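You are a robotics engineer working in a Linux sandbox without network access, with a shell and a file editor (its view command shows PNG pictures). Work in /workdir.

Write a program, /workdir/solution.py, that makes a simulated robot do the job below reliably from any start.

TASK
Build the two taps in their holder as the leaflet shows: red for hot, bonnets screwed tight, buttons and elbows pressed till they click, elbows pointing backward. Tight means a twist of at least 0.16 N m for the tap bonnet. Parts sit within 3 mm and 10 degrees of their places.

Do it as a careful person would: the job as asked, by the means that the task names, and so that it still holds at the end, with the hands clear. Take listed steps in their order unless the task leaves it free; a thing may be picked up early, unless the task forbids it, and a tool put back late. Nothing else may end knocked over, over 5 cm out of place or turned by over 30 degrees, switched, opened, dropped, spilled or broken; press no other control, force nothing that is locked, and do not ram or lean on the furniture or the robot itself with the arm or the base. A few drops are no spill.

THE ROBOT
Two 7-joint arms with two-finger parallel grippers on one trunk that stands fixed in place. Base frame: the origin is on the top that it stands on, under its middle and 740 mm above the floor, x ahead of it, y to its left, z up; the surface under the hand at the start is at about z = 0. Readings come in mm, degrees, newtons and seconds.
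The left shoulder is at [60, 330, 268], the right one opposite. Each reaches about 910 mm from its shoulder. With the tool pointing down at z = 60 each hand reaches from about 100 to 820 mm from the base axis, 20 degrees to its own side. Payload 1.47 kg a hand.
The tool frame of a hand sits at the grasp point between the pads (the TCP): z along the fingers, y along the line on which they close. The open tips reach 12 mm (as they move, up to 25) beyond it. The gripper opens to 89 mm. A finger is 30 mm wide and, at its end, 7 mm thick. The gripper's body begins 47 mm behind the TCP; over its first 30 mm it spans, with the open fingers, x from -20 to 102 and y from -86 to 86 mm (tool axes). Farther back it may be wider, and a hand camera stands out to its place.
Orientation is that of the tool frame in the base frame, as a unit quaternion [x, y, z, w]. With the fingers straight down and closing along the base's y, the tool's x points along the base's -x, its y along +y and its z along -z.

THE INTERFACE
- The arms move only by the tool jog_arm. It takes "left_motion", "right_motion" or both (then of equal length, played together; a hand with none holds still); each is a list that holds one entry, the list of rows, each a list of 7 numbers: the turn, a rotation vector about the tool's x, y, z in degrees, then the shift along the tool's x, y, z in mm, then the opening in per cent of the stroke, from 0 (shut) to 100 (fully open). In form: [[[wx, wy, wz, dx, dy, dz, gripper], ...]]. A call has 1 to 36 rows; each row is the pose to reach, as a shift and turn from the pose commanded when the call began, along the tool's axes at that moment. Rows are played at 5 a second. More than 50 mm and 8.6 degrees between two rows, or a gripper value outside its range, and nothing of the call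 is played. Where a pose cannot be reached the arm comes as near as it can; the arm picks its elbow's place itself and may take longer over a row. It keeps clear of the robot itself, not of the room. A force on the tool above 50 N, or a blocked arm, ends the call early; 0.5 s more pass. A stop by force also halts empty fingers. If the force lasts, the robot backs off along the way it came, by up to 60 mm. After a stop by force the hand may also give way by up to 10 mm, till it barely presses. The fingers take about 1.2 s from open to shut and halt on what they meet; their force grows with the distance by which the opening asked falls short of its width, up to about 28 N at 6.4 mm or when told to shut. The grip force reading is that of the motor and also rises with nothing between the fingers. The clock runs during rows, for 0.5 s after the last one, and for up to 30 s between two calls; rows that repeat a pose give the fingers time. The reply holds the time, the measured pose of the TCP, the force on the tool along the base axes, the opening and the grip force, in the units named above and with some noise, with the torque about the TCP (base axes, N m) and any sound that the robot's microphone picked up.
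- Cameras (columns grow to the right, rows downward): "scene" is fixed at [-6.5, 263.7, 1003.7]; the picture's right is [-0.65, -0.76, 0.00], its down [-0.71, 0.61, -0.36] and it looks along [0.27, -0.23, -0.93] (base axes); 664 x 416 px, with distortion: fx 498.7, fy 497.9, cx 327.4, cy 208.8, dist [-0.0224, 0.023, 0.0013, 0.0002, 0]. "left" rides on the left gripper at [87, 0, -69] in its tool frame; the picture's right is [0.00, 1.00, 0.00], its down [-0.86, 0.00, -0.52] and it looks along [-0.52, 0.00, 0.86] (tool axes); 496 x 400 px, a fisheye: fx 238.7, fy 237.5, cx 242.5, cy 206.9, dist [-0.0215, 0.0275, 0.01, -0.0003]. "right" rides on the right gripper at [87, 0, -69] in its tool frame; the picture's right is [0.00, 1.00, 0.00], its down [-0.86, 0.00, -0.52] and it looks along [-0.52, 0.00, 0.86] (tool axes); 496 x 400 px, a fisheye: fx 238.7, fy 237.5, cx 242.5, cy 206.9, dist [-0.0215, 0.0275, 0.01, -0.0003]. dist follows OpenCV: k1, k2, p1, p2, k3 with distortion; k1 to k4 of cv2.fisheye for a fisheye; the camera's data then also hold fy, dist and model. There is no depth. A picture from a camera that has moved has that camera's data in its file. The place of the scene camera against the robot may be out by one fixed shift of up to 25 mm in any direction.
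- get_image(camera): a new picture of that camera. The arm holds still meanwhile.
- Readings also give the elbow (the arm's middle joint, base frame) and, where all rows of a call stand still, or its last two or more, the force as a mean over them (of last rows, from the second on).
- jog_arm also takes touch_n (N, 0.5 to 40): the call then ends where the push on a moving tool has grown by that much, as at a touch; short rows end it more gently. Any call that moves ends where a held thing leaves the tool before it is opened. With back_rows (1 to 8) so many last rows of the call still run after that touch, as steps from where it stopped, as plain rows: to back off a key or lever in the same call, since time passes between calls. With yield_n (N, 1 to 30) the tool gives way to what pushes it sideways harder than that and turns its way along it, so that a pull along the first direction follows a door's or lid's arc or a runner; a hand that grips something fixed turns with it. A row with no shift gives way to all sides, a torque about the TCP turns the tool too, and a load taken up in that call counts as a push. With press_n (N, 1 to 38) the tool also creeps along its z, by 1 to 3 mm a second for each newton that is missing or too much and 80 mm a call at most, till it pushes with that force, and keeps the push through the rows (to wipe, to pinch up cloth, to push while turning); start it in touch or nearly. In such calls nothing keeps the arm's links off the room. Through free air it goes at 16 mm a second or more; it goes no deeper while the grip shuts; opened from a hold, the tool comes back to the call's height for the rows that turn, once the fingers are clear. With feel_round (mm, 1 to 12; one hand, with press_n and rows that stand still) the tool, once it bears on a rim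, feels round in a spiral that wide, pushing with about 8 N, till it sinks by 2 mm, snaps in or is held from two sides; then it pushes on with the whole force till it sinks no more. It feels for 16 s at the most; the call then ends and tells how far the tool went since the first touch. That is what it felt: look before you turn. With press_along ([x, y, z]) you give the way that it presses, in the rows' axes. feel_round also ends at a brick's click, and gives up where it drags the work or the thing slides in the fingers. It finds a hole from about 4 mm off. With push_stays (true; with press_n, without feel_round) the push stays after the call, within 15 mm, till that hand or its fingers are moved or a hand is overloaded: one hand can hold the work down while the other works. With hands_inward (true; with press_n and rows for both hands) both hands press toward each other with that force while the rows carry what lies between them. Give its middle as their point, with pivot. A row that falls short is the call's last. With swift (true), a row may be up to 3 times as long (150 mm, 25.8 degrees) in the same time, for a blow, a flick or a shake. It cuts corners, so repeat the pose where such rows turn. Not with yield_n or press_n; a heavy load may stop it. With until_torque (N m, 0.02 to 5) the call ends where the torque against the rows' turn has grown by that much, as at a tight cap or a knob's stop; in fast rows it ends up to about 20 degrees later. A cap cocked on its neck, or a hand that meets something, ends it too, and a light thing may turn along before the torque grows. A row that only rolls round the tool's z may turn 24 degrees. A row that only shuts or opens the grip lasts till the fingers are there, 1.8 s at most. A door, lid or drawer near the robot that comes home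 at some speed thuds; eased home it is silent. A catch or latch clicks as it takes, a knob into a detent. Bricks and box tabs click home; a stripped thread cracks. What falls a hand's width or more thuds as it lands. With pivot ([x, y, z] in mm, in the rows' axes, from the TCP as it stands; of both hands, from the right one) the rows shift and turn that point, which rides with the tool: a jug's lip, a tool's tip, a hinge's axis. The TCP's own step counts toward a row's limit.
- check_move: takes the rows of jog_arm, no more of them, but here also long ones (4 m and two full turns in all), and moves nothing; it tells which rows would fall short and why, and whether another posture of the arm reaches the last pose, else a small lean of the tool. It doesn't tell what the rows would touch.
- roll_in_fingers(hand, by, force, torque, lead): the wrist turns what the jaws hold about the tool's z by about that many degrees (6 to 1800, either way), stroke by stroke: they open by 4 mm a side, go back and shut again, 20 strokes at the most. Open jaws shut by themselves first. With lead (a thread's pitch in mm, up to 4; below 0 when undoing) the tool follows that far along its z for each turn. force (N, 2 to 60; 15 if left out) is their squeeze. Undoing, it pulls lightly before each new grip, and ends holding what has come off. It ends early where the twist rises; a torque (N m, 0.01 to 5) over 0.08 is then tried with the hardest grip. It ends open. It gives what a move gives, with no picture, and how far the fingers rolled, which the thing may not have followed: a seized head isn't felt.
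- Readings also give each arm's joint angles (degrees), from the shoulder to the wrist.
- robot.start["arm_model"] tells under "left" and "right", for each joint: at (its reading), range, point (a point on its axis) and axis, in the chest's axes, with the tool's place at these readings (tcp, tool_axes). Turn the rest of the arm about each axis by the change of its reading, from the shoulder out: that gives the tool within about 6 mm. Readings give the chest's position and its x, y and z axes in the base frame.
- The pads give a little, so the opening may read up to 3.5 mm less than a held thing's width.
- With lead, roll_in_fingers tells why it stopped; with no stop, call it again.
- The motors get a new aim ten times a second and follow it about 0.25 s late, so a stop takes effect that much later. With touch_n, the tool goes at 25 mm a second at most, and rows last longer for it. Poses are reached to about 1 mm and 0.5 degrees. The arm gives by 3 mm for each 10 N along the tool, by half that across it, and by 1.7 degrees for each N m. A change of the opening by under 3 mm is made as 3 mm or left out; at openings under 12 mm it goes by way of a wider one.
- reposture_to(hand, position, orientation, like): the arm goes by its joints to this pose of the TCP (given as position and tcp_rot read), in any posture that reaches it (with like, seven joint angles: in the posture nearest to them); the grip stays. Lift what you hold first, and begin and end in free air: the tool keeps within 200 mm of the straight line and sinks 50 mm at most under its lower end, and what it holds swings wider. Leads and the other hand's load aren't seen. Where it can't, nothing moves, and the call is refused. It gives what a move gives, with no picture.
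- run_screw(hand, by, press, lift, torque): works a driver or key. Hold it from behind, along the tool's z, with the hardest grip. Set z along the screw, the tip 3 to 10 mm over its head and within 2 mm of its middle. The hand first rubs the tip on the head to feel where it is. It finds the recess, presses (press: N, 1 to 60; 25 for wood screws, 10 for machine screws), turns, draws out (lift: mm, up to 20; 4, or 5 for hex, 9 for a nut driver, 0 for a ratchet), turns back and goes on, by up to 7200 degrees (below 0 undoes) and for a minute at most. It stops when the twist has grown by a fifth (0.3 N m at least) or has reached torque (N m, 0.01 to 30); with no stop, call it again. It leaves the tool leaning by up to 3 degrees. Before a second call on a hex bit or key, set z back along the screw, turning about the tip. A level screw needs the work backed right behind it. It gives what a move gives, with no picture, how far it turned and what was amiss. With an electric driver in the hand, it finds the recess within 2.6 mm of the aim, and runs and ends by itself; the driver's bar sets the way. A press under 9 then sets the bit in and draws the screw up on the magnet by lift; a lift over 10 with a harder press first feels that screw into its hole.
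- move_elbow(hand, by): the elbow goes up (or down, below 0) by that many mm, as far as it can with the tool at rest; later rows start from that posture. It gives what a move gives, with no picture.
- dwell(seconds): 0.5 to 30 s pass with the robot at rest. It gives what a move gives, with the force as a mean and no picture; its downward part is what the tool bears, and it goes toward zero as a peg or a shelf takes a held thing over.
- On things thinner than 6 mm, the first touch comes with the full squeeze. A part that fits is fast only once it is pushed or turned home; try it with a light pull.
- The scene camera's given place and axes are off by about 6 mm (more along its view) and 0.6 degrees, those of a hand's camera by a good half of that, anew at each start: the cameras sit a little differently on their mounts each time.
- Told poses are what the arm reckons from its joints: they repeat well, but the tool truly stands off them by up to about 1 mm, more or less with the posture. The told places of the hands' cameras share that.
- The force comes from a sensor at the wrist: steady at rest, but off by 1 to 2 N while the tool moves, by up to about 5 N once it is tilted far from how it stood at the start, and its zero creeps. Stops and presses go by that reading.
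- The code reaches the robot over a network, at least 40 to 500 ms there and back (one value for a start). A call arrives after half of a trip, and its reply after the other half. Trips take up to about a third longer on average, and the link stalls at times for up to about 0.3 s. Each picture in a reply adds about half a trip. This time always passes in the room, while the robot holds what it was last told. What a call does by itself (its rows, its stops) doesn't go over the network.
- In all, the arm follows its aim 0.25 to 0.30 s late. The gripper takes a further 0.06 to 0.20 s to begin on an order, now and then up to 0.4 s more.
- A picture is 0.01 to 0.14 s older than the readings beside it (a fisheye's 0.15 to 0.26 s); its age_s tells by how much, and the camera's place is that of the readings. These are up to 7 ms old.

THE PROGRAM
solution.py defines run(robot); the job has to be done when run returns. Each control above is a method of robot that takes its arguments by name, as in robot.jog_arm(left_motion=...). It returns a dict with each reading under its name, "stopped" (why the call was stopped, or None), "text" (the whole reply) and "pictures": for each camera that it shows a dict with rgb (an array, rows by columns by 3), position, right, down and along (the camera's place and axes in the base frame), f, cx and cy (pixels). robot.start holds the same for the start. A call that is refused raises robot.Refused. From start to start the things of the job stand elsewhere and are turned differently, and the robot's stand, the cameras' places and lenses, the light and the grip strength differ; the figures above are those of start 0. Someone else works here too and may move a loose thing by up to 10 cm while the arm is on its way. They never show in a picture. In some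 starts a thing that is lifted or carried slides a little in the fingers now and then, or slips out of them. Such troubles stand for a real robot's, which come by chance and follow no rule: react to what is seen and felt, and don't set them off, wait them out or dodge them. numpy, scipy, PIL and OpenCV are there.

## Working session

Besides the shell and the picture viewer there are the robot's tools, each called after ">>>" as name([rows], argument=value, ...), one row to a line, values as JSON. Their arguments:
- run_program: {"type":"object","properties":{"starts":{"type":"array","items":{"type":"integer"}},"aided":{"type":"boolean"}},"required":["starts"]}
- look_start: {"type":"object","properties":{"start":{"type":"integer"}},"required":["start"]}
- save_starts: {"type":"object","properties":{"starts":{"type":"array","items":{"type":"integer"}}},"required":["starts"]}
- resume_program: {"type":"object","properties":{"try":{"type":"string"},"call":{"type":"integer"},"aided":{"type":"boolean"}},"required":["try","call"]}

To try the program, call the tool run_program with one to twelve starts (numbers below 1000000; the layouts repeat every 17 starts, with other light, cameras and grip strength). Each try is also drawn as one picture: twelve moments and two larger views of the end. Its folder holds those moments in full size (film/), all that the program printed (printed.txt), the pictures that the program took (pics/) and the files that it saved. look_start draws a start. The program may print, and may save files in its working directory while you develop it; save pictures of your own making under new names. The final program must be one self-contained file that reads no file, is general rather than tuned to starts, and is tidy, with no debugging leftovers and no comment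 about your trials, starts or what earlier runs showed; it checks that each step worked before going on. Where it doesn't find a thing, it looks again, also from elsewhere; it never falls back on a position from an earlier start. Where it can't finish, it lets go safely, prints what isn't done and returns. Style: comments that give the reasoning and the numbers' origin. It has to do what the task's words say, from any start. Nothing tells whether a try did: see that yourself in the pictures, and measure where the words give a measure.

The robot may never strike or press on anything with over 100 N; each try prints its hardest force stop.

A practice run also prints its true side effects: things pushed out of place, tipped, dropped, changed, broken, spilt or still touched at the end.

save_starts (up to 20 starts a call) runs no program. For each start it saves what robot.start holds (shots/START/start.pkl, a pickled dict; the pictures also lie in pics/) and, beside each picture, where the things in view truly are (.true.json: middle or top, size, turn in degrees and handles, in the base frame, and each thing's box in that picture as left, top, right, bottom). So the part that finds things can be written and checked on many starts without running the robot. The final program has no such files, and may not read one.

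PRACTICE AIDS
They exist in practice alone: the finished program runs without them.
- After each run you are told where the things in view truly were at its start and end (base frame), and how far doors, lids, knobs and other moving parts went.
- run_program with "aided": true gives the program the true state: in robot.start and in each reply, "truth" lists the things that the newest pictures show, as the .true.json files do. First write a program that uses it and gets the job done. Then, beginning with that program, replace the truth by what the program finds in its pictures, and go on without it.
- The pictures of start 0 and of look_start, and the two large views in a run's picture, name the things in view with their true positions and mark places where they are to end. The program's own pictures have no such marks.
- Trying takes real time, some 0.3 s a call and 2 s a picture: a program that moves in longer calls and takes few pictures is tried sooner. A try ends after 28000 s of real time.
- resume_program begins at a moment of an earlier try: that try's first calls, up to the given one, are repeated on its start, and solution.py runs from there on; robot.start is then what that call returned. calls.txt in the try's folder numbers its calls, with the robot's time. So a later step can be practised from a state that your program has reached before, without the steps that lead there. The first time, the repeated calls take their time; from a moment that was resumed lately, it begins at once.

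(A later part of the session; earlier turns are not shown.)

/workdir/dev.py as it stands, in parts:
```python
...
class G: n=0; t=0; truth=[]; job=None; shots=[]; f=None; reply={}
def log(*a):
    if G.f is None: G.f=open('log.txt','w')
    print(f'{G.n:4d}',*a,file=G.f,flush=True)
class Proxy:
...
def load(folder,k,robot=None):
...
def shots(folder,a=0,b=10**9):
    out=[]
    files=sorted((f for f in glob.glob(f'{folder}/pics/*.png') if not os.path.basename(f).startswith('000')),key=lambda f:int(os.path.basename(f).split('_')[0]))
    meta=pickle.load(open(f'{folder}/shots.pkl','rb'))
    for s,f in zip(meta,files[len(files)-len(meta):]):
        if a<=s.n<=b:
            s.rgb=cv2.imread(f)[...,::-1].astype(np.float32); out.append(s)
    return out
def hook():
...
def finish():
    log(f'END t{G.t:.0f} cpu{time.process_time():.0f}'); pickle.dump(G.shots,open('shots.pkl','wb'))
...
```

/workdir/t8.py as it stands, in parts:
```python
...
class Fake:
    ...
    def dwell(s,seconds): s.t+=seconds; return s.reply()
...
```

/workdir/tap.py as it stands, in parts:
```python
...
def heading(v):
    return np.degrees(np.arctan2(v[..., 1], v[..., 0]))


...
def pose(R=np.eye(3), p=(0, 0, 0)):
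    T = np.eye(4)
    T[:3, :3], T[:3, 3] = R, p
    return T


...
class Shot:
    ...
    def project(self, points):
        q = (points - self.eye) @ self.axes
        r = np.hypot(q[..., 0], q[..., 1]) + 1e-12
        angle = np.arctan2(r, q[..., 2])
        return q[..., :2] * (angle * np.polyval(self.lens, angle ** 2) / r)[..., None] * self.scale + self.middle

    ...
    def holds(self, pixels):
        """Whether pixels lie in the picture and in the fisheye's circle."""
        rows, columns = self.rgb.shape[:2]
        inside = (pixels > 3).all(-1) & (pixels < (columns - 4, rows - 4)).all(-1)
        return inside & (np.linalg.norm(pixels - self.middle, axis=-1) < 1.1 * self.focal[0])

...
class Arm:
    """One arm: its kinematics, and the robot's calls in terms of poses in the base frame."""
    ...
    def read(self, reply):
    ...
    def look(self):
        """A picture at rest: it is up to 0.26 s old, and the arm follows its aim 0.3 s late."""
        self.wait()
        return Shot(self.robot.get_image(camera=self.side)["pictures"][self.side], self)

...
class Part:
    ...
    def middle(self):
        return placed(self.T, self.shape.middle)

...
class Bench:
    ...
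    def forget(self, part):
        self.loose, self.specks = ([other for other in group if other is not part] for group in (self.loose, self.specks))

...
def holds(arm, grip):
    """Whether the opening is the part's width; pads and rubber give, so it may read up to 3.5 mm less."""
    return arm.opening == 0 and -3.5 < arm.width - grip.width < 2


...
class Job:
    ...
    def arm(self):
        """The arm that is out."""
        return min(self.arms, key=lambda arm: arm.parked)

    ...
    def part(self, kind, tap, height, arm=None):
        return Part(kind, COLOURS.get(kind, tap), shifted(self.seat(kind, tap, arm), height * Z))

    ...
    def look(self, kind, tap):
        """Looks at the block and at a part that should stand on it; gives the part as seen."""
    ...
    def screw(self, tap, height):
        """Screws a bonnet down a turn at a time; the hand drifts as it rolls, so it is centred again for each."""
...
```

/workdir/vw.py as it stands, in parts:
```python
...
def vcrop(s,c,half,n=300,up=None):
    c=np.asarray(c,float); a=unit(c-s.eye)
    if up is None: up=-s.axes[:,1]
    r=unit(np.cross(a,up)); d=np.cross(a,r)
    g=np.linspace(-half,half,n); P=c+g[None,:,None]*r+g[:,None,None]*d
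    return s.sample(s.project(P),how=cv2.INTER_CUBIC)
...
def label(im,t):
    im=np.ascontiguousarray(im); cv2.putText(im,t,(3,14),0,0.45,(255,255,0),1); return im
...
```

View /workdir/v/a.png

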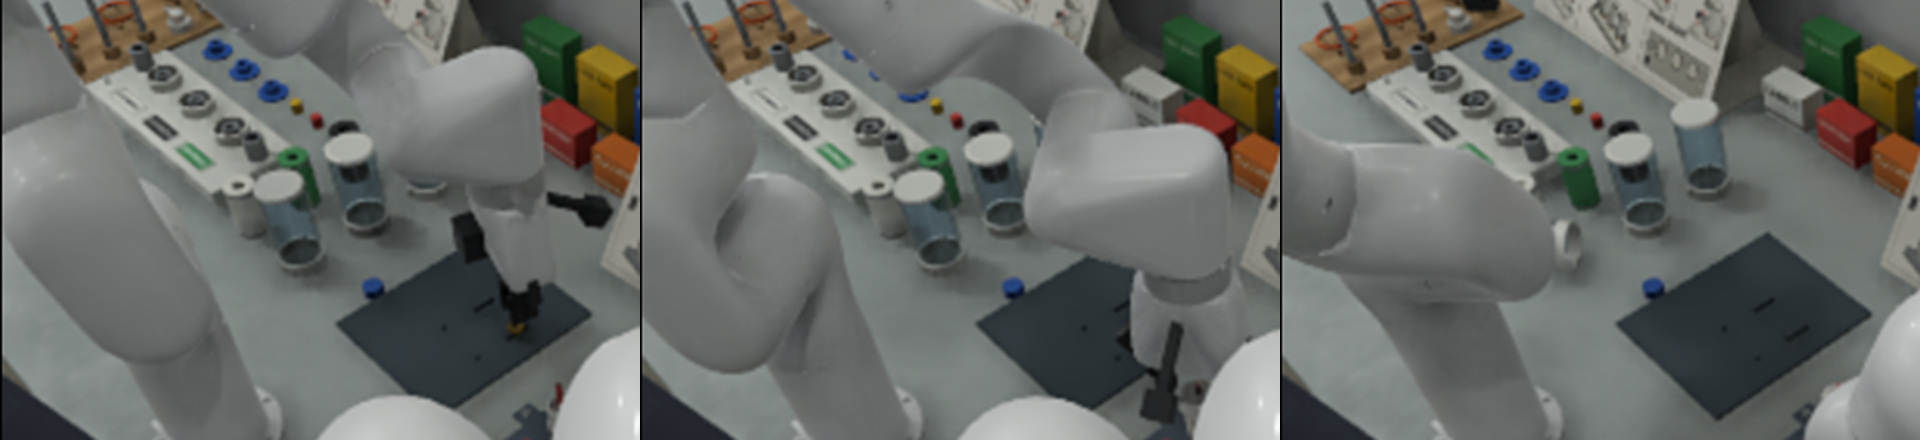

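```bash
cd /workdir; cat src/70_survey.py src/75_handling.py src/80_job.py
```

```text
# ---------------------------------------------------------------- looking round

def pictures_from(arm, poses, room, count=None):
    """Pictures from those of the poses that the arm can reach, up to a count."""
    shots = []
    for T in poses:
        if len(shots) != count and arm.postures(T[None], room)[1][0] > 0:
            with contextlib.suppress(NoWay):
                arm.travel(T, room, 0.0)
                shots.append(arm.look())
    return shots


def sweep(arm, room, wanted, turned=0):
    """Pictures from two arcs round the arm's foot, 210 mm up, where their y is wanted."""
    stations = [(bearing + turned, 390, 210, 90) for bearing in range(-52, 53, 13)]
    stations += [(bearing + turned, 270, 210, 270) for bearing in range(91, -72, -18)]
    return pictures_from(arm, [T for T in (arm.station(*station) for station in stations) if wanted(T[1, 3])], room)


def survey(arms, bench):
    """Finds the holder, learns on it how the cameras are mounted, and takes stock of the bench."""
    room, shots, seen = bench.room(), [], []
    for arm in arms:
        arm.park(room)
    for turned in (0, 7):
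        if not seen:
            shots += [shot for arm in arms for shot in sweep(arm, room, lambda y: abs(y) < 400, turned)]
            seen = [T for T in map(holder_in, shots) if T is not None]
    if not seen:
        raise Trouble("the holder was not found")
    holder = min(seen, key=lambda T: sum(np.linalg.norm(T[:3, 3] - other[:3, 3]) for other in seen))
    middle = placed(holder, np.array([-17, 0, 15.0]))
    for arm in arms[::-1]:
        # Views from all round and with some lean tell the mount from the holder's place; the last are spares.
        views = [(35, 0, 8), (35, 0, 30), (110, 20, 25), (110, 0, 8), (180, -20, 10), (180, 0, 30), (250, 0, 8), (325, 20, 25),
                 (325, 0, 8), (285, 0, 25), (250, 20, 25), (215, 0, 15), (145, 0, 25), (70, -15, 10), (70, 15, 25)]
        poses = [view_of(middle, heading(middle - arm.foot) + arm.sign * twist, lean, 175, off) for twist, lean, off in views]
        try:
            calibrate(arm, pictures_from(arm, poses, room, 9))
        except Trouble:
            calibrate(arm, pictures_from(arm, [shifted(T, 25 * Z) for T in poses[::-1]], room))
        shots += sweep(arm, room, lambda y: abs(y) >= 400 and abs(y - holder[1, 3]) < 600)
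        mine = [shot for shot in shots if shot.side == arm.side]
        arm.cast = np.median([shot.cast for shot in mine], 0)
        for shot in mine:
            shot.mount(arm.mount)
            shot.cast = arm.cast
    bench.holder = between(arms[0].holder, arms[1].holder, 0.5)
    bench.chart(shots)


def look_round(arm, bench, point, distance, count, R):
    """Pictures of a point from above and from round about, with the hand turned as nearly like R as may be."""
    room, shots = bench.room(), []
    hand = np.r_[finger_points(0), hand_points(0)]
    facing = heading(R[:, 1]) - 90
    for slant, bearing in ((22, 90), (0, 0), (22, -90), (27, 180), (25, 135), (25, -135), (24, 0), (24, 45), (24, -45)):
        way = turn(Z, facing + bearing) @ turn(Y, slant) @ Z
        if len(shots) == count or room.headroom(point + np.arange(60, distance, 5)[:, None] * way, 5) < 0:
            continue
        options = [(yaw, lean, far) for yaw in range(-180, 180, 20) for lean in (0, -20, 20) for far in (0, 40, 90)]
        poses = np.array([pose(tool_axes(facing + yaw, lean), point + (distance + far) * way) @ pose(p=-CAMERA)
                          for yaw, lean, far in options])
        # The point has to lie well inside the picture, and short of the fingers.
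        sight, cloud = -way @ poses[:, :3, :3], placed(poses, hand)
        good = (np.abs(np.degrees(np.arctan2(-sight[:, 0], sight[:, 2])) - 13) < 16) & (np.abs(sight[:, 1]) < 0.6)
        good &= (room.headroom(cloud, 14) > 10) & (cloud[..., 2].min(1) > room.loose_top + 10)
        if good.any():
            poses, cost = poses[good], (np.abs(options) / (60, 25, 35)).sum(1)[good]
            merit = arm.postures(poses, room)[1]
            best = np.argsort(np.where(merit > 0, cost - 2 * merit, np.inf))[:2]
            shots += pictures_from(arm, poses[best], room, 1)
    return shots


def nearest_arm(arms, point):
    return min(arms, key=lambda arm: np.linalg.norm(point - arm.foot))


def inspect(arm, bench, part, R):
    """The part as close pictures show it, or None if it is not there; what lies round it is taken down anew."""
    shots = look_round(arm, bench, part.middle, 190 if part.kind == "block" else 160, 4, R)
    if len(shots) < 2:
        raise Trouble(f"the {arm.side} camera gets no view of it")
    known = part in bench.loose
    bench.forget(part)
    before = bench.loose
    bench.scan(shots, part.middle, np.full(2, 130 if part.kind == "block" else 90), close=True)
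    for seen in bench.candidates(part.kind, part.colour):
        if np.linalg.norm(seen.middle - part.middle) < 25 and seen in bench.loose and seen not in before:
            bench.forget(seen)
            bench.loose.append(settle(seen, shots))
            return bench.loose[-1]
    if known:
        bench.missed.append((part.kind, part.middle))
    return None


def search(arms, bench, point):
    """Looks round a point from higher up; with no point, over the whole bench."""
    if point is None:
        # Each sweep is made from other places than the one before. A dropped part may roll right to the bench's rim.
        bench.sweeps += 1
        room, (x, y) = bench.room(), bench.holder[:2, 3]
        shots = [shot for arm in arms for shot in sweep(arm, room, lambda there: abs(there - y) < 650, 5 * bench.sweeps % 13)]
        bench.scan(shots, np.array([x + 45, y, 0]), np.array([420, 580]), close=False)
    else:
        arm, point = nearest_arm(arms, point), point * (1, 1, 0)
        R, shots = tool_axes(heading(point - arm.foot) + 90 * arm.sign), []
        for axes in (R, turn(Z, 180 * arm.sign) @ R):
            shots += look_round(arm, bench, point, 260, 3, axes)
        bench.scan(shots, point, np.full(2, 200), close=False)


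def find(kind, colour, seat, arms, bench):
    """A loose part of a kind as the arm that is to take it has just seen it, and the plan for it."""
    sought, farther = [], [None] + [arm.foot * (-0.5, 0.5, 0) for arm in arms]
    while True:
        for _ in range(8):
            parts = bench.candidates(kind, colour)
            if not parts:
                break
            part, looked = parts[0], []
            best = plan(part, seat, arms, bench)
            arm = best.arm or nearest_arm(arms, part.middle)
            # Each arm reckons places a little differently, so the one that takes the part has to have seen it.
            while part is not None and arm not in looked:
                R = best.grip.pick[:3, :3] if best.arm else tool_axes(heading(part.middle - arm.foot) + 90 * arm.sign)
                part = inspect(arm, bench, part, R)
                looked.append(arm)
                if part is not None:
                    best = plan(part, seat, arms, bench, R)
                    arm = best.arm or arm
            if part is not None:
                bench.tried.append(part.middle)
                if best.arm is None:
                    for arm in arms:
                        arm.barred = []
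                    raise Trouble("no way was found to take it to its place")
                return part, best
        # Each place from which one has gone is searched once, then the whole bench, then the nooks beside the mast.
        places = [place for lost, place in bench.missed if lost == kind and all(np.linalg.norm(place - other) > 40 for other in sought)]
        if not places and not farther:
            raise Trouble("it was not found")
        sought += places[-1:]
        bench.missed = [(lost, place) for lost, place in bench.missed if not any(place is other for other in sought)]
        search(arms, bench, places[-1] if places else farther.pop(0))


# ---------------------------------------------------------------- handling a part

TOUCH = 4.0   # N; the force reading is off by up to 2 N while the tool moves

# How far apart the tries lie when a part does not go in: about the play that it has there.
PLAY = {"block": 0.7, "seal": 0.8, "plunger": 1.5, "spring": 2.0, "washer": 1.0, "bonnet": 0.9, "button": 0.8, "elbow": 0.6}
# The aim itself, then two rings round it.
TRIES = np.array([np.zeros(3)] + [turn(Z, bearing) @ X * far for far, bearings in (
    (1, (0, 180, 60, 240, 120, 300)), (1.9, (30, 210, 90, 270, 150, 330)), (2.7, (0, 180, 60, 240, 120, 300))) for bearing in bearings])


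def holds(arm, grip):
    """Whether the opening is the part's width; pads and rubber give, so it may read up to 3.5 mm less."""
    return arm.opening == 0 and -3.5 < arm.width - grip.width < 2


def let_go(arm, grip):
    arm.fingers(grip.open)
    arm.move(standing_off(arm.aim), step=10)


def still_there(arm, part):
    """Whether one more picture bears out a part's place; someone may have moved it meanwhile."""
    seen = refine(part, [arm.look()])
    return seen.score > 0.4 * part.score and np.linalg.norm(seen.middle - part.middle) < (4 if part.shape.coils else 2.5)


def pick(arm, grip):
    """Takes a part that the open fingers stand off from."""
    part = grip.part
    stop = arm.move(grip.pick, step=4, touch_n=TOUCH + 1)
    miss = (np.linalg.inv(grip.pick) @ arm.pose)[:3, 3]
    # Close to its own foot the robot ends a move early; the part may still lie between the pads.
    if stop and np.linalg.norm(miss * (1, 2, 1)) > (7 if stop == "fell short" else 2.5):
        arm.move(standing_off(grip.pick), step=10)
        arm.barred.append(grip.pick)
        raise Trouble(f"the fingers did not get to the {part.kind}")
    if stop and stop != "fell short":
        arm.move(shifted(arm.aim, 1.2 * Z))
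    arm.fingers(0)
    if not holds(arm, grip):
        width = arm.width
        let_go(arm, grip)
        arm.barred.append(grip.pick)
        raise Trouble(f"the fingers shut to {width:.1f} mm, which is not the {part.kind}")
    # The fingers centre and square the part between them; along the pads it stays where it was.
    off = np.linalg.inv(arm.pose) @ grip.pick
    grip.held = pose(turn(Y, rotvec(off[:3, :3])[1]), off[:3, 3] * (1, 0, 1)) @ grip.held


def carry(arm, grip, T, room):
    """Takes the held part to a pose in free air."""
    arm.travel(grip.tool_for(T), room, 0.0, placed(grip.held, grip.part.shape.cloud[::7]))
    if not holds(arm, grip):
        raise Trouble(f"the {grip.part.kind} slipped out")


def has_slid(arm, grip):
    """Looks at the held part and, if it has slid in the fingers, corrects the grip.

    One picture gives no depth, so the part is taken to have slid the way its weight pulls.
    """
    shot, part = arm.look(), grip.part
    start, closing = arm.pose @ grip.held, arm.pose[:3, 1]
    down = unit(closing * closing[2] - Z)
    still, slid = (match(part.kind, part.colour, np.array([shifted(start, slide * down) for slide in slides]), [shot], 0, 1)[0]
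                   for slides in (np.arange(-2, 2.1, 0.5), np.arange(2, 12, 0.5)))
    rough = slid if slid.score > still.score + 0.1 else still
    x, agree = np.array([(rough.T - start)[:3, 3] @ down, 0]), rough.score
    if not part.shape.coils:
        finer, agree = adjust(lambda x, _: shifted(rough.T, x[0] * down + x[1] * closing), rough.edges, (3, 0.5), [shot], (3, 2))
        x += finer
    slid = agree > 0.4 and x[0] > 1.8
    if slid:
        grip.held = np.linalg.inv(arm.pose) @ shifted(start, x[0] * down)
    return slid


def put_down(arm, grip, T, room):
    """Sets the held part down on the bench, in a pose that it can rest in."""
    carry(arm, grip, shifted(T, 15 * Z), room)
    if arm.move(grip.tool_for(shifted(T, 0.3 * Z)), step=2, touch_n=TOUCH):
        arm.move(shifted(arm.aim, 1.2 * Z))
    let_go(arm, grip)


def insert(arm, grip, seat, target, entry, room):
    """Lowers the held part on to its seat and lets go.

    seat is the place on the map, target the same as this arm has measured it, and entry the place of
    the stem's loose top, which the part has to find first.
    """
    kind = grip.part.kind
    mouth, rest, highest = SEATS[kind]
    for _ in range(3):
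        seating = best_seating(arm, grip, seat, room, arm.q, slack=1.5)
        if seating is None:
            raise Trouble(f"the {kind} does not fit in as it is held")
        goal = target @ np.linalg.inv(seat) @ seating[1]
        lowest, off = goal[2, 3] - target[2, 3], (entry - target[:3, 3]) * (1, 1, 0)

        def at(height, aside):
            return grip.tool_for(shifted(goal, (height - lowest) * Z + aside))

        carry(arm, grip, shifted(goal, (max(mouth, 96 * (kind == "bonnet")) + 15 - lowest) * Z + off), room)
        if not has_slid(arm, grip):
            break
    for aside in TRIES * PLAY[kind]:
        stop = arm.move(at(mouth + 3, off + aside), step=4, touch_n=TOUCH)
        stop = stop or arm.move(at(max(mouth - 4, lowest), off + aside), at(lowest, aside * (not off.any())), step=1.5, touch_n=TOUCH)
        if not holds(arm, grip):
            raise Trouble(f"the {kind} slipped out")
        height = (arm.pose @ grip.held)[2, 3] - target[2, 3]
        if not stop or height < highest + 1:
            if stop:
                arm.move(shifted(arm.aim, 1.2 * Z))
            let_go(arm, grip)
            return
        arm.move(shifted(arm.aim, max(mouth + 3 - height, 3) * Z), step=4)
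    raise Trouble(f"the {kind} does not go in")


def upright(arms, points, yaws, spins, fingers, room):
    """The arm and the turn in which a hand, fingers down, can stand at a point and turn through the spins.

    points holds the place as each arm reckons it; the arm that is already out has the first call.
    """
    options = []
    for arm in arms:
        for yaw in yaws:
            poses = np.array([pose(tool_axes(yaw + spin), points[arm]) for spin in spins])
            merit, q = merits(arm, poses, max(fingers), room)
            margin = room.elbowroom(placed(poses, finger_points(*fingers)), 1).min()
            if np.isfinite(merit).all() and np.abs(np.diff(q, axis=0)).max(initial=0) < 60:
                options.append((merit.min() + min(margin, 8) / 4 - arm.parked - abs(q[0, 6] - arm.q[6]) / 400, arm, yaw))
    if not options:
        raise Trouble("no hand can stand upright there")
    return max(options, key=lambda option: option[0])[1:]


def press(arm, touch, most, room):
    """Presses with the shut fingertips, which meet the part at the pose touch, till it clicks or bears a force."""
    arm.travel(shifted(touch, 15 * Z), room, 0.0)
    arm.wait()
    zero, heard = arm.force, len(arm.clicks)
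    arm.move(shifted(touch, -2 * Z), step=1.5, touch_n=TOUCH)
    for _ in range(16):
        push = arm.force - zero
        if any(arm.clicks[heard:]) or push[2] > most:
            break
        # Under load the arm also gives sideways, by 0.15 mm a newton; left so, that would tip the block.
        arm.move(shifted(arm.aim, np.r_[0.15 * push[:2], -1.3]))
    arm.move(shifted(arm.aim, 20 * Z), step=5)


# ---------------------------------------------------------------- the job

# The leaflet's steps; all but the first are done for both taps.
STEPS = [("block", "white")] + [(kind, colour) for kind in ("seal", "plunger", "spring", "washer", "bonnet", "button", "elbow")
                                for colour in SIDES]
# How high a part's lower end stands over the holder's foot in the finished tap.
HOME = {"block": 10, "seal": 38, "plunger": 50, "spring": 55, "washer": 69.5, "bonnet": 56, "button": 88, "elbow": 50.3}
COLOURS = {"block": "white", "seal": "orange", "spring": "steel", "washer": "brass", "bonnet": "white"}
TWIST = 0.28   # N m; well over the 0.16 asked for, and under half of what the thread bears


def glints(chamber, shots):
    """Whether grey wire glints over a plunger's coloured disc.

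    Against the chamber's white rim, the grey there spreads by 0.3 to 0.4 with a spring and by 0.1 to 0.2 without.
    """
    spreads = []
    for shot in shots:
        mouth, rim = (shot.project(placed(chamber.T, points)) for points in (tube(8, 56, 56, 0.7), ring(56 * Z, 11, BRIGHT)[:, 0]))
        disc = mouth[np.linalg.norm((shot.at_height(mouth, HOME["spring"]) - chamber.middle)[:, :2], axis=1) < 7.5]
        grey = (shot.rgb / shot.cast).min(2)
        spreads.append(np.ptp(np.percentile(shot.sample(disc[None], grey), (30, 90))) / np.median(shot.sample(rim[None], grey)))
    return np.median(spreads) > 0.22


class Job:
    def __init__(self, robot):
        self.clicks = []
        self.arms = [Arm(robot, side, self.clicks) for side in ("left", "right")]
        for arm, other in (self.arms, self.arms[::-1]):
            arm.other = other
        self.bench = Bench(self.arms)
        # The block and the tops of the stems have play. Where they were last seen is kept in the holder's frame.
        self.block, self.stems = pose(p=PLATE * Z), {}
        self.done = []
        self.doubted = np.zeros(3)   # where a part last seemed to have gone from

    @property
    def arm(self):
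        """The arm that is out."""
        return min(self.arms, key=lambda arm: arm.parked)

    def seat(self, kind, tap, arm=None):
        """The frame under a part's place, level with the holder's foot: on the map, or as an arm finds it."""
        point = np.array([POST * (kind == "elbow"), SPACING * SIDES.get(tap, 0), 50])
        if arm is None or kind == "block":
            return (arm or self.bench).holder @ pose(p=point * (1, 1, 0))
        return arm.holder @ pose(turn(Z, heading(self.block[:3, 0])), placed(self.block, point) * (1, 1, 0))

    def part(self, kind, tap, height, arm=None):
        return Part(kind, COLOURS.get(kind, tap), shifted(self.seat(kind, tap, arm), height * Z))

    def bring(self, kind, tap):
        """Finds a part, takes it to its seat, with a stop on the way if need be, and lets go of it there."""
        bench, seat = self.bench, self.seat(kind, tap)
        for _ in range(3):
            part, best = find(kind, tap, seat, self.arms, bench)
            arm, grip = best.arm, best.grip
            arm.travel(standing_off(grip.pick), bench.room(), grip.open)
            # One picture can mislead: a part that is then found in the same place again is taken.
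            if not still_there(arm, part) and np.linalg.norm(part.middle - self.doubted) > 2:
                self.doubted = part.middle
                raise Trouble("it is no longer where it was seen")
            pick(arm, grip)
            bench.forget(part)
            room = bench.room()
            try:
                if best.stop is None:
                    target = self.seat(kind, tap, arm)
                    entry = placed(arm.holder, self.stems[tap]) if kind in ("spring", "washer", "bonnet") else target[:3, 3]
                    return insert(arm, grip, seat, target, entry, room)
                put_down(arm, grip, best.stop, room)
                bench.loose.append(Part(kind, part.colour, best.stop, 1.0))
            except FAULTS:
                arm.wait()
                if holds(arm, grip):
                    self.set_aside(arm, grip, room)
                    arm.barred.append(grip.pick)
                    raise
                place = (arm.pose @ grip.held)[:3, 3]
                let_go(arm, grip)
                # What is lost over the seat may have fallen into it.
                if np.linalg.norm((place - seat[:3, 3])[:2]) < 20:
                    return
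                bench.missed.append((kind, place))
                raise
        raise Trouble("it cannot be taken to its place")

    def set_aside(self, arm, grip, room):
        """Sets a held part down: where it was, else on a clearing, else straight under the hand."""
        part, lowered = grip.part, on_bench(grip, grip.pick[:3, :3])[0]
        for T in [part.T] + [shifted(lowered, place) for place in self.bench.clearings(room)[:3]] + [None]:
            with contextlib.suppress(NoWay):
                if T is None:
                    arm.move(shifted(arm.aim, -arm.aim[2, 3] * Z), step=4, touch_n=TOUCH)
                    T = arm.pose @ grip.held
                    let_go(arm, grip)
                else:
                    put_down(arm, grip, T, room)
                return self.bench.loose.append(Part(part.kind, part.colour, T, 1.0))

    def look(self, kind, tap):
        """Looks at the block and at a part that should stand on it; gives the part as seen."""
        arm = self.arm
        point = shifted(self.seat(kind, tap), 60 * Z)[:3, 3]
        shots = look_round(arm, self.bench, point, 150, 3, arm.pose[:3, :3])
        if len(shots) < 2:
            arm = arm.other
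            shots = look_round(arm, self.bench, point, 150, 3, tool_axes(heading(point - arm.foot) + 90 * arm.sign))
        part = self.part(kind, tap, SEATS[kind][1], arm)
        if kind in ("bonnet", "button", "elbow"):
            poses = np.array([self.part(kind, tap, height, arm).T @ pose(turn(Z, spin))
                              for height in np.arange(HOME[kind], SEATS[kind][1] + 4, 1.5)
                              for spin in ([0] if part.shape.round else range(0, 360, 8))])
            part = match(kind, part.colour, poses, shots, 1.2, 1.2)[0]
        others = [self.part(*step, HOME[step[0]], arm) for step in self.done if step[0] in ("bonnet", "button", "elbow")]
        block = refine(Part("block", "white", shifted(arm.holder, PLATE * Z)), shots, tilt=0.3, rise=0.3,
                       among=others + [part] * (kind in ("bonnet", "button", "elbow")))
        local = np.linalg.inv(arm.holder) @ block.T
        if block.score > 0.3 and np.linalg.norm(local[:3, 3] - PLATE * Z) < 2.5 and np.linalg.norm(rotvec(local[:3, :3])) < 3:
            self.block = local
        elif kind != "block":
            raise Trouble("the block does not sit in its holder")
        if kind in ("plunger", "spring", "washer"):
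            chamber = Part("chamber", "white", shifted(self.seat(kind, tap, arm), PLATE * Z))
            plunger = refine(self.part("plunger", tap, HOME["plunger"], arm), shots, tilt=2, rise=3,
                             among=[chamber] + [part] * (kind == "washer"))
            self.stems[tap] = placed(np.linalg.inv(arm.holder) @ plunger.T, plunger.shape.height * Z)
            if kind == "spring":
                # A spring that has missed the stem pushes the plunger over.
                return Part(kind, part.colour, part.T, plunger.score > 0.5 and glints(chamber, shots))
            return plunger if kind == "plunger" else refine(part, shots, tilt=3, rise=3, among=[plunger])
        if kind == "seal":
            # Deep in the chamber it shows only by its colour, which must not reach up the wall.
            tints = [(shot, shot.tints(["orange"])[..., 0]) for shot in shots]
            face, mouth = placed(part.T, tube(5, 12, 12, 2)), placed(part.T, tube(9, 28, 28, 1))
            part.score = max(float(shot.sample(shot.project(face)[None], tint).mean()) for shot, tint in tints)
            for shot, tint in tints:
                wall = mouth[np.linalg.norm(shot.at_height(shot.project(mouth), part.T[2, 3] + 12) - face.mean(0), axis=1) > 11.5]
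                if len(wall) > 15:
                    part.score -= float(shot.sample(shot.project(wall)[None], tint).mean())
            return part
        return block if kind == "block" else refine(part, shots, tilt=3, rise=3)

    def sits(self, kind, tap):
        """The part's pose on its seat, if it is seen to stand there, loose or home; else None."""
        part = self.look(kind, tap)
        if kind == "seal" and part.score < 0:
            # It has jammed askew in the mouth, where flat fingertips set it straight.
            self.push(kind, tap, SEATS[kind][0], 6)
            part = self.look(kind, tap)
        off = np.linalg.inv(self.seat(kind, tap, self.arm)) @ part.T
        if (part.score > 0.3 and HOME[kind] - 2.5 < off[2, 3] < SEATS[kind][1] + 3
                and np.hypot(*off[:2, 3]) < 3 and off[2, 2] > 0.99):
            return off
        return None

    def over(self, kind, tap, height):
        return {arm: shifted(self.seat(kind, tap, arm), height * Z)[:3, 3] for arm in self.arms}

    def screw(self, tap, height):
        """Screws a bonnet down a turn at a time; the hand drifts as it rolls, so it is centred again for each."""
        room, width = self.bench.room(), GRIPS["bonnet"][2]
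        points = self.over("bonnet", tap, height + 7 + reach(width))
        arm, yaw = upright(self.arms, points, range(0, 360, 30), (0, -35, -70, -35, 0, 35, 70), (width, width + 10), room)
        at = pose(tool_axes(yaw), points[arm])
        arm.travel(standing_off(at), room, width + 10)
        # The thread's pitch is 2 mm and it is four turns long.
        stop = None
        for turns in range(7):
            if stop or arm.move(shifted(at, max(-2 * turns, HOME["bonnet"] - height) * Z), step=4, touch_n=TOUCH + 2):
                break
            stop = arm.call("roll_in_fingers", hand=arm.side, by=360, force=25, torque=TWIST, lead=2)["stopped"]
            arm.aim = arm.pose
        arm.move(standing_off(arm.aim), step=10)
        return "torque asked for" in (stop or "")

    def aim_elbow(self, tap, spin):
        """Takes a loose elbow by its top, with the nozzle between the fingers, and turns it by spin."""
        room, spins = self.bench.room(), np.linspace(0, spin, int(abs(spin) / 20) + 2)
        # Held this high, the links of the fingers pass over the buttons.
        points = self.over("elbow", tap, 71 + reach(18))
        nozzle = heading(self.bench.holder[:3, 0]) - spin
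        arm, yaw = upright(self.arms, points, (nozzle, nozzle + 180), spins, (18, 28), room)
        at = pose(tool_axes(yaw), points[arm])
        arm.travel(standing_off(at), room, 28)
        if not arm.move(at, step=3, touch_n=TOUCH):
            arm.fingers(0)
            arm.move(*(pose(tool_axes(yaw + spin), points[arm]) for spin in spins[1:]))
            arm.fingers(28)
        arm.move(standing_off(arm.aim), step=10)

    def push(self, kind, tap, top, most):
        """Presses on a part, whose top stands at a height, with no more than a force."""
        points, room = self.over(kind, tap, top + reach(0)), self.bench.room()
        arm, yaw = upright(self.arms, points, range(0, 360, 30), (0,), (0,), room)
        press(arm, pose(tool_axes(yaw), points[arm]), most, room)

    def fit(self, kind, tap):
        """One step of the leaflet: it is worked on, and looked at after each go, till it is seen to be done."""
        name = kind if kind == "block" else f"{tap} tap's {kind}"
        brought, fast, troubles = False, False, []
        self.bench.tried = []
        for arm in self.arms:
            arm.barred = []
        for _ in range(12):
            try:
                if not brought:
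                    self.clicks.clear()
                    self.bring(kind, tap)
                    self.bench.fitted.append(self.part(kind, tap, SEATS[kind][1]))
                    brought, fast = True, SEATS[kind][1] == HOME[kind]
                T = self.sits(kind, tap)
                if T is None:
                    brought = False
                    self.bench.missed.append((kind, self.bench.fitted.pop().middle))
                    raise Trouble("it is not on its seat")
                spin = -heading((self.block @ T)[:3, 0]) if kind == "elbow" else 0
                if abs(spin) > (7 if fast else 4):
                    # Turning an elbow undoes its catch.
                    fast = False
                    self.aim_elbow(tap, spin)
                elif fast and T[2, 3] < HOME[kind] + (1.5 if kind == "bonnet" else 3):
                    self.bench.fitted[-1] = self.part(kind, tap, HOME[kind])
                    return self.done.append((kind, tap))
                elif kind == "bonnet":
                    fast = self.screw(tap, T[2, 3])
                else:
                    # A button clicks at about 10 N and an elbow at about 22; either stands 1 mm higher till then.
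                    self.push(kind, tap, HOME[kind] + SHAPES[kind].height + 1, 24 if kind == "button" else 36)
                    # The click may also have come earlier, as the part was set on.
                    fast = self.clicks[-1:] == [True]
            except FAULTS as trouble:
                print(f"The {name}: {trouble}.")
                troubles.append(str(trouble))
                if troubles.count(troubles[-1]) > 4:
                    break
        raise Trouble(f"the {name} could not be fitted")

    def clear_hands(self):
        for arm in self.arms:
            # An arm that finds no way to its rest has at least risen clear.
            with contextlib.suppress(Trouble):
                if not arm.parked:
                    arm.park(self.bench.room())


def run(robot):
    job = Job(robot)
    try:
        survey(job.arms, job.bench)
        for step in STEPS:
            job.fit(*step)
        print("Both taps are built.")
    except FAULTS as trouble:
        print(f"Stopped: {trouble}. Not done:", ", ".join(f"{kind} ({tap})" for kind, tap in STEPS[len(job.done):]))
    job.clear_hands()
```

```bash
cd /workdir; cat src/20_camera.py | sed -n 1,110p; cat old.py | head -40; cat mp.py
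```

```text
# ---------------------------------------------------------------- pictures

CAMERA = np.array([87.0, 0.0, -69.0])   # the hand camera in the tool frame

# The range of hues (degrees) and the least saturation of each strong colour.
HUES = {"red": (-25, 11, 0.36), "orange": (11, 31, 0.42), "brass": (31, 62, 0.42), "blue": (195, 245, 0.42)}
# The mix of red, green and blue that drops from each colour to anything grey, black or white.
DROPS = {"red": (1, -0.6, -0.4), "orange": (1, -0.2, -0.8), "brass": (0.6, 0.4, -1), "blue": (-0.8, -0.2, 1)}
BRIGHT = np.ones(3) / 3
WHOLE = np.s_[:, :]


class Shot:
    """One picture of a hand camera, with the pose of the tool that took it."""

    def __init__(self, picture, arm):
        self.rgb = picture["rgb"].astype(np.float32)
        self.side, self.tool, self.width = arm.side, arm.pose.copy(), arm.width
        axes = np.array([picture["right"], picture["down"], picture["along"]]).T
        self.told = np.array(picture["position"], float), Rotation.from_matrix(axes).as_matrix()
        self.focal = np.array([picture["f"], picture["fy"]])
        self.middle = np.array([picture["cx"], picture["cy"]])
        self.lens = np.r_[1.0, picture["dist"]][::-1]
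        self.mount(arm.mount)
        self.gauge()
        if arm.cast is not None:
            self.cast = arm.cast

    def gauge(self):
        """Bare bench, smooth and nearly grey, fills most of a picture: it shows the colour cast and the grain."""
        bench = np.s_[:220, 60:-60]
        seen = self.rgb[bench][::4, ::4].reshape(-1, 3) + 1
        self.cast = np.clip(np.median(seen / seen.mean(1, keepdims=True), 0), 0.88, 1.12).astype(np.float32)
        self.grain = float(np.median(np.sum(self.slopes(bench) ** 2, 2))) + 1e-6

    def mount(self, error):
        """Correct the told camera by a shift (mm), a turn (degrees) and a zoom (per cent)."""
        eye, axes = self.told
        self.eye = eye + axes @ error[:3]
        self.axes = axes @ turn(error[3:6], 1)
        self.scale = self.focal * (1 + error[6] / 100)

    def project(self, points):
        q = (points - self.eye) @ self.axes
        r = np.hypot(q[..., 0], q[..., 1]) + 1e-12
        angle = np.arctan2(r, q[..., 2])
        return q[..., :2] * (angle * np.polyval(self.lens, angle ** 2) / r)[..., None] * self.scale + self.middle

    def rays(self, pixels):
        q = (np.asarray(pixels, float) - self.middle) / self.scale
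        r = np.linalg.norm(q, axis=-1, keepdims=True) + 1e-12
        angle = r
        for _ in range(6):
            angle = r / np.polyval(self.lens, angle ** 2)
        return np.concatenate([q / r * np.sin(angle), np.cos(angle)], -1) @ self.axes.T

    def at_height(self, pixels, z):
        ray = self.rays(pixels)
        return self.eye + ray * ((z - self.eye[2]) / np.minimum(ray[..., 2:], -1e-3))

    def holds(self, pixels):
        """Whether pixels lie in the picture and in the fisheye's circle."""
        rows, columns = self.rgb.shape[:2]
        inside = (pixels > 3).all(-1) & (pixels < (columns - 4, rows - 4)).all(-1)
        return inside & (np.linalg.norm(pixels - self.middle, axis=-1) < 1.1 * self.focal[0])

    def sees(self, points):
        """Whether points lie in the picture and are not hidden by the hand itself."""
        seen = self.holds(self.project(points))
        inward = np.linalg.inv(self.tool)
        eye = placed(inward, self.eye)
        ray = np.moveaxis(placed(inward, points) - eye + 1e-9, -1, 0)
        for corners in (*finger_boxes(self.width), *link_boxes(self.width)):
            a, b = ([(corner[k] - eye[k]) / ray[k] for k in range(3)] for corner in corners)
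            seen &= np.minimum(a, b).max(0) > np.minimum(np.maximum(a, b).min(0), 0.99)
        return seen

    def trace(self, edges):
        """For edge points in the base frame: their pixels, and the ways along and out of the edge there."""
        uv, along, out = (self.project(edges[:, 0] + nudge) for nudge in (0, 0.1 * edges[:, 1], 0.1 * edges[:, 2]))
        along = unit(along - uv)
        normal = along[:, ::-1] * (1, -1)
        return uv, along, normal * np.sign(np.sum(normal * (out - uv), 1))[:, None]

    def sample(self, pixels, image=None, how=cv2.INTER_LINEAR):
        # OpenCV takes no more than 32767 rows at once.
        return np.concatenate([cv2.remap(self.rgb if image is None else image, uv[..., 0], uv[..., 1], how, borderMode=cv2.BORDER_REPLICATE)
                               for uv in np.array_split(pixels.astype(np.float32), len(pixels) // 30000 + 1)])

    def light(self, window=WHOLE):
        """The logarithm of the brightness, in which an edge is as strong in shadow as in light."""
        return np.log(self.rgb[window].mean(2) + 25)

    def slopes(self, window=WHOLE):
        return np.dstack(np.gradient(cv2.GaussianBlur(self.light(window), (0, 0), 0.8))[::-1])

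    def texture(self, blur, window=WHOLE):
        """The squared slopes round each pixel: two numbers for their direction, at twice its angle, and their sum."""
        u, v = np.moveaxis(self.slopes(window), 2, 0)
        return cv2.GaussianBlur(np.dstack([u * u - v * v, 2 * u * v, u * u + v * v]), (0, 0), blur)

    def spots(self, blur, window=WHOLE):
        """How much slope there is in all directions at once, as small round things have and straight edges have not."""
        texture = self.texture(blur, window)
        return np.log1p((texture[..., 2] - np.hypot(texture[..., 0], texture[..., 1])) / (2 * self.grain))

    def tints(self, colours, window=WHOLE):
        """From 0 to 1, how surely each pixel has each of the colours, whatever the light on it."""
        smooth = cv2.GaussianBlur(self.rgb[window], (0, 0), 0.7) / self.cast
        hue, saturation, value = np.moveaxis(cv2.cvtColor(smooth, cv2.COLOR_RGB2HSV), 2, 0)
from tap import *
import pickle,vw
def old(f):
    m=pickle.load(open('mount2.pkl','rb')); out=[]
    for name,side,pic,p,R,*_ in pickle.load(open(f,'rb')):
        class A: pass
        A.side=side; A.pose=pose(R,p); A.width=88.8; A.mount=np.r_[m[side][:6],0]
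        s=Shot(pic,A); s.name=name; out.append(s)
    return out
def draw(s,parts,c,half,n=220,gain=1.5):
    c=np.asarray(c,float); im=np.ascontiguousarray(vw.vcrop(s,c,half,n))*gain
    a=unit(c-s.eye); r=unit(np.cross(a,-s.axes[:,1])); d=np.cross(a,r); D=np.linalg.norm(c-s.eye)
    for q in parts:
        e=q.edges(placed(np.linalg.inv(q.T),s.eye)); P=placed(q.T,e[:,0])-s.eye; P=P*(D/(P@a))[:,None]
        for u,v in zip(P@r,P@d): cv2.circle(im,(int(round((u+half)/(2*half)*(n-1))),int(round((v+half)/(2*half)*(n-1)))),1,(0,255,0),-1)
    return im
from dev import *
from vw import *
def mapim(room,c,half,n=400,top=150):
    h=room.grown[1]; i,j=int(c[0]-Room.CORNER[0]),int(c[1]-Room.CORNER[1])
    h=np.pad(h,300)[i+300-half:i+300+half,j+300-half:j+300+half][::-1,::-1]
    im=cv2.applyColorMap(np.clip(np.sqrt(h/top)*255,0,255).astype(np.uint8),cv2.COLORMAP_TURBO)[...,::-1]
    return cv2.resize(im,(n,n),interpolation=cv2.INTER_NEAREST).astype(np.float32)
def near(S,c,k,half,n=400):
    S=sorted([s for s in S if s.sees(np.array([c]))[0]],key=lambda s:np.linalg.norm(s.eye-c))[:k]
    return [label(vcrop(s,c,half,n,up=X),f'{s.n} {s.eye.round()}') for s in S]
```

```bash
cd /workdir; cat > t348.py <<'E'
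from dev import *
S=shots('runs/044_start348',1060,1262)
P=np.array([[268,492,50.]])
ims=[]
for s in S:
    uv=s.project(P)[0]
    ok=0<uv[0]<496 and 0<uv[1]<400
    if ok:
        im=cv2.copyMakeBorder(s.rgb.astype(np.uint8),60,60,60,60,0)[int(uv[1]):int(uv[1])+120,int(uv[0]):int(uv[0])+120]
        im=cv2.resize(np.ascontiguousarray(im),(240,240),interpolation=cv2.INTER_CUBIC); cv2.putText(im,f'{s.n} {s.side}',(3,15),0,.5,(255,255,0)); ims.append(im)
print(len(S),len(ims))
while len(ims)%8: ims.append(ims[0]*0)
cv2.imwrite('v/a.png',np.vstack([np.hstack(ims[i:i+8]) for i in range(0,len(ims),8)])[...,::-1])
E
python3 t348.py
```

```text
32 14
```

View /workdir/v/a.png

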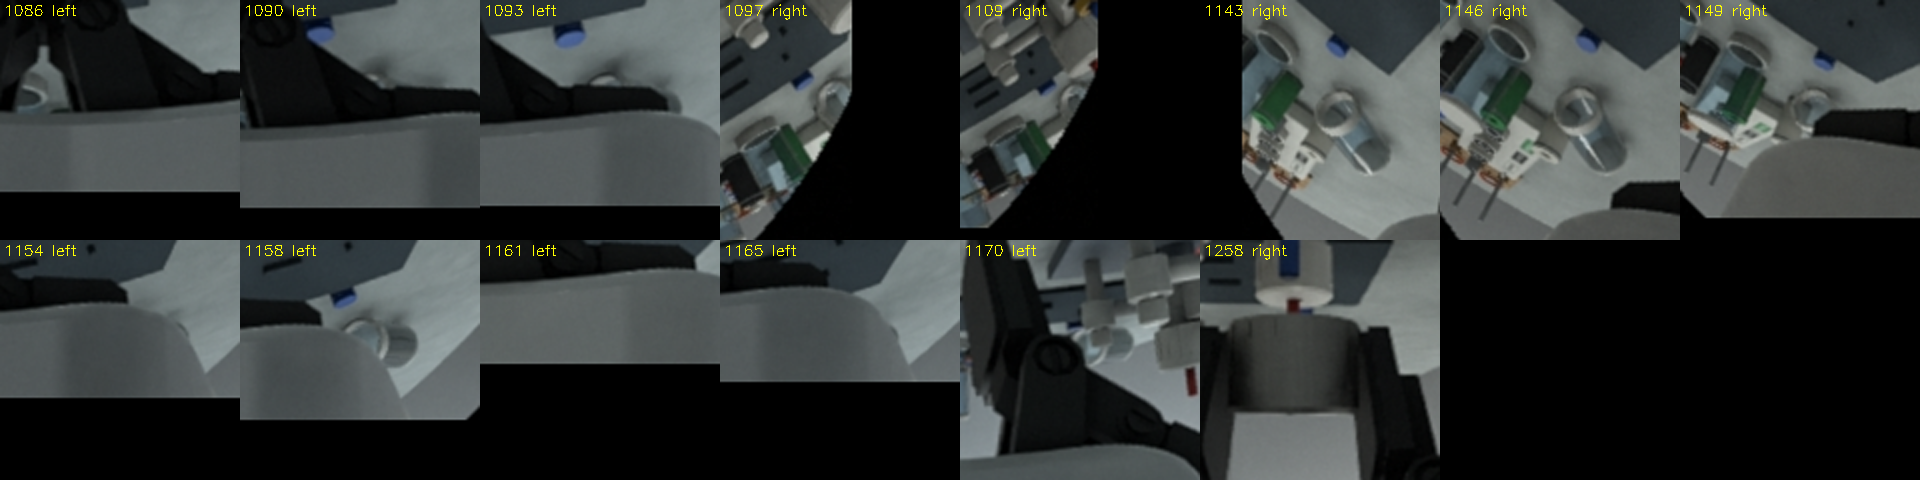

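```bash
cd /workdir; cat > t348.py <<'E'
from mp import *
S=shots('runs/044_start348',1040,1145)
c=np.array([268,492,30.])
ims=[label(vcrop(s,c,110,380)*1.4,f'{s.n}') for s in S if s.holds(s.project(c[None]))[0]]
while len(ims)%5: ims.append(ims[0]*0)
cv2.imwrite('v/a.png',np.vstack([np.hstack(ims[i:i+5]) for i in range(0,len(ims),5)])[...,::-1].clip(0,255).astype(np.uint8))
for s in S: print(s.n,s.side,s.tool[:3,3],round(heading(s.tool[:3,1])-90))
n,job=load('runs/044_start348',10); print(n,[a.q for a in job.arms])
E
python3 t348.py; cat vw.py | head -30
```

```text
1050 left [298.1  70.6 144.7] -118
1061 left [267.1  11.9 130.2] -158
1064 left [257.8  -5.3 141.4] -117
1068 left [208.1  19.7 129.9] -118
1086 left [260.6 168.4 130.1] 78
1090 left [315.2 156.7 141.6] 78
1093 left [370.8 144.7 130.2] 78
1097 right [ 446.6 -134.7   91.5] 45
1101 right [ 489.1 -177.1  103.1] 45
1105 right [ 531.8 -218.8   91.3] 45
1109 right [ 437.9 -227.9   85.7] 45
1114 right [ 427.7 -238.5   62.2] 39
1134 right [390.8 -90.4 191.2] -42
1137 right [ 326.  -161.6  171.9] -42
1140 right [384.1  18.8 166.6] -42
1143 right [195.9 -46.7 172.3] -222
1093 [array([ 31.2, -12.2,  -0.4, 147.4,  -0.2,  44.7, -70.9]), array([-43. , -35. ,  -1.4, 131.3,  -0.8,  83.6, -89. ])]
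from tap import *
import pickle,glob,sys
def ld(f):
    s=pickle.load(open(f,'rb')); s.rgb=s.rgb.astype(np.float32); s.gauge(); return s
def vcrop(s,c,half,n=300,up=None):
    c=np.asarray(c,float); a=unit(c-s.eye)
    if up is None: up=-s.axes[:,1]
    r=unit(np.cross(a,up)); d=np.cross(a,r)
    g=np.linspace(-half,half,n); P=c+g[None,:,None]*r+g[:,None,None]*d
    return s.sample(s.project(P),how=cv2.INTER_CUBIC)
def sheet(ims,cols,fn='v/a.png',gain=1.):
    h,w=ims[0].shape[:2]; ims=list(ims)+[np.zeros_like(ims[0])]*(-len(ims)%cols)
    cv2.imwrite(fn,np.clip(np.vstack([np.hstack(ims[i:i+cols]) for i in range(0,len(ims),cols)])[...,::-1]*gain,0,255).astype(np.uint8))
def label(im,t):
    im=np.ascontiguousarray(im); cv2.putText(im,t,(3,14),0,0.45,(255,255,0),1); return im
if __name__=='__main__':
    fs=[f for a in sys.argv[2:] for f in sorted(glob.glob(a))]
    ims=[label(vcrop(s:=ld(f),placed(s.tool,np.array([0,0,30.])),float(sys.argv[1])),f.split('/')[-1][:-4]) for f in fs]
    sheet(ims,4,gain=1.4)
```

View /workdir/v/a.png

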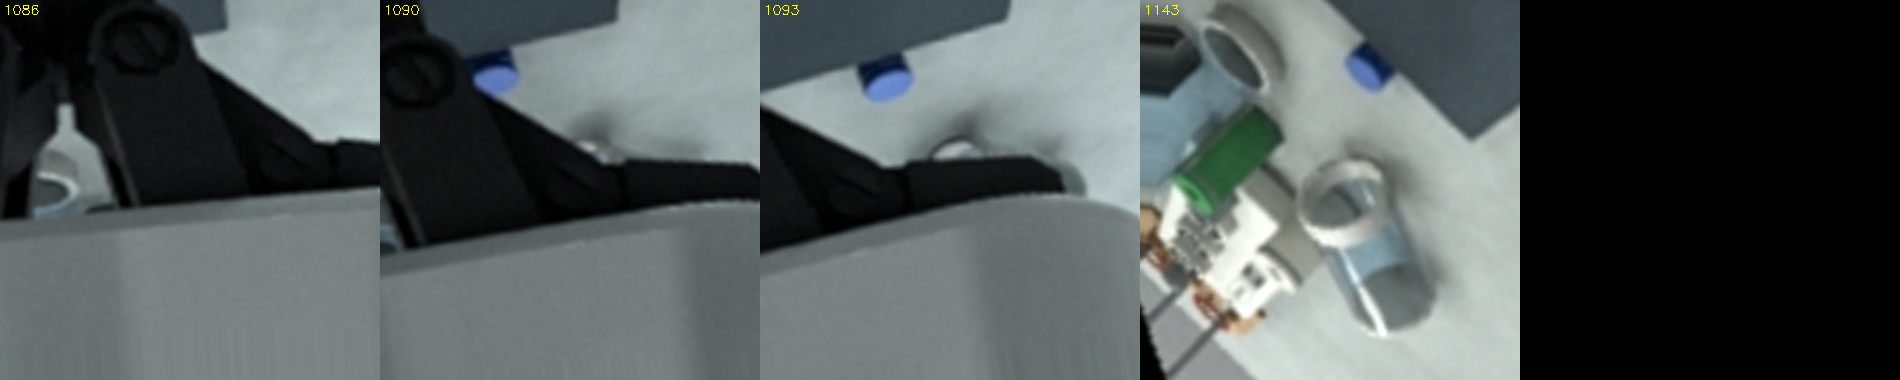

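View /workdir/runs/044_start348/film/08_1430s.png

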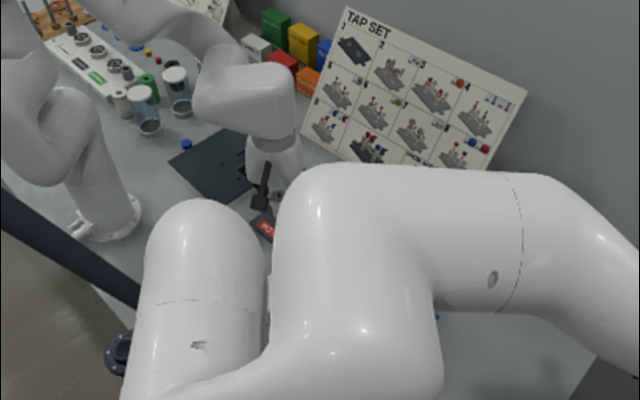

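```bash
cd /workdir; cat > solution.py <<'E'
import dev
from dev import *
def run(robot):
    hook(); robot=Proxy(robot); G.n,job=load('/workdir/runs/044_start348',9,robot)
    for a in job.arms:
        a.read(dict(robot.start,stopped=None)) if a.side+'_position' in robot.start else None
    r=robot.dwell(seconds=.5)
    for a in job.arms:
        a.read(r); a.aim=a.pose; a.opening=0.0
        a.parked=np.linalg.norm(a.pose[:3,3]-a.rest[:3,3])<10
    job.block=pose(p=(0,.5,10.1)); job.bench.forget([p for p in job.bench.loose if p.kind=='bonnet' and p.middle[0]<300][0]); job.bench.fitted.append(job.part('bonnet','red',64))
    call=Arm.call
    def call2(arm,control,**k):
        r=call(arm,control,**k); log(control,arm.side,'t',r['t'],'q',arm.q.round(),'yaw',round(heading(arm.pose[:3,1])-90),'elbow',r[arm.side+'_elbow'],r['text'][:200] if control.startswith('roll') else ''); return r
    Arm.call=call2
    job.screw('red',63.3)
    job.look('bonnet','red')
    finish()
E
```

```text
(no output)
```

>>> resume_program(try="runs/044_start348", call=1067)

```text
start 348: the program crashed; ended at 1402 s after 0 calls; force stops 0; side effects: none; picture: runs/045_start348/film.png
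truly, at the start (base frame, mm): tap block middle [342.0, -110.0, 28.0], turned -165.0 degrees; valve seal middle [430.0, 26.0, 6.0], turned -160.0 degrees; red plunger middle [405.0, 428.0, 23.0], turned -152.0 degrees; spring middle [317.0, 207.0, 13.0], turned 58.0 degrees; brass washer middle [366.0, 278.0, 16.0], turned -92.0 degrees; valve seal middle [437.0, 291.0, 12.0], turned -66.0 degrees; blue plunger middle [197.0, 160.0, 23.0], turned 70.0 degrees; spring middle [337.0, 340.0, 13.0], turned -135.0 degrees; brass washer middle [365.0, 218.0, 16.0], turned -92.0 degrees; tap bonnet middle [249.0, -256.0, 12.0], turned 121.0 degrees; red push button middle [467.0, 95.0, 7.0], turned -20.0 degrees; red hose elbow middle [506.0, -258.0, 8.0], turned 70.0 degrees; tap bonnet middle [428.0, -238.0, 12.0], turned -103.0 degrees; blue push button middle [295.0, 388.0, 7.0], turned -90.0 degrees; blue hose elbow middle [338.0, -267.0, 8.0], turned -79.0 degrees; tap leaflet middle [613.0, 27.0, 133.0], turned -87.0 degrees
truly, at the end (base frame, mm): tap block middle [320.0, 31.0, 38.0], turned -90.0 degrees; valve seal middle [298.0, -12.0, 44.0], turned -114.0 degrees; red plunger middle [298.0, 72.0, 73.0], turned 158.0 degrees; spring middle [297.0, -11.0, 62.0], turned 28.0 degrees; brass washer middle [297.0, -11.0, 72.0], turned 1.0 degrees; valve seal middle [297.0, 73.0, 44.0], turned -118.0 degrees; blue plunger middle [298.0, -11.0, 73.0], turned 56.0 degrees; spring middle [298.0, 72.0, 62.0], turned -179.0 degrees; brass washer middle [298.0, 72.0, 72.0], turned -120.0 degrees; tap bonnet middle [298.0, 73.0, 76.0], turned 150.0 degrees; red push button middle [467.0, 95.0, 7.0], turned -20.0 degrees; red hose elbow middle [506.0, -258.0, 8.0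], turned 70.0 degrees; tap bonnet middle [428.0, -238.0, 12.0], turned -103.0 degrees; blue push button middle [295.0, 388.0, 7.0], turned -90.0 degrees; blue hose elbow middle [338.0, -267.0, 8.0], turned -79.0 degrees; parts board middle [339.0, 279.0, 7.0], turned -92.0 degrees
Traceback (most recent call last):
  File "solution.py", line 1, in <module>
    import dev
ModuleNotFoundError: No module named 'dev'
```

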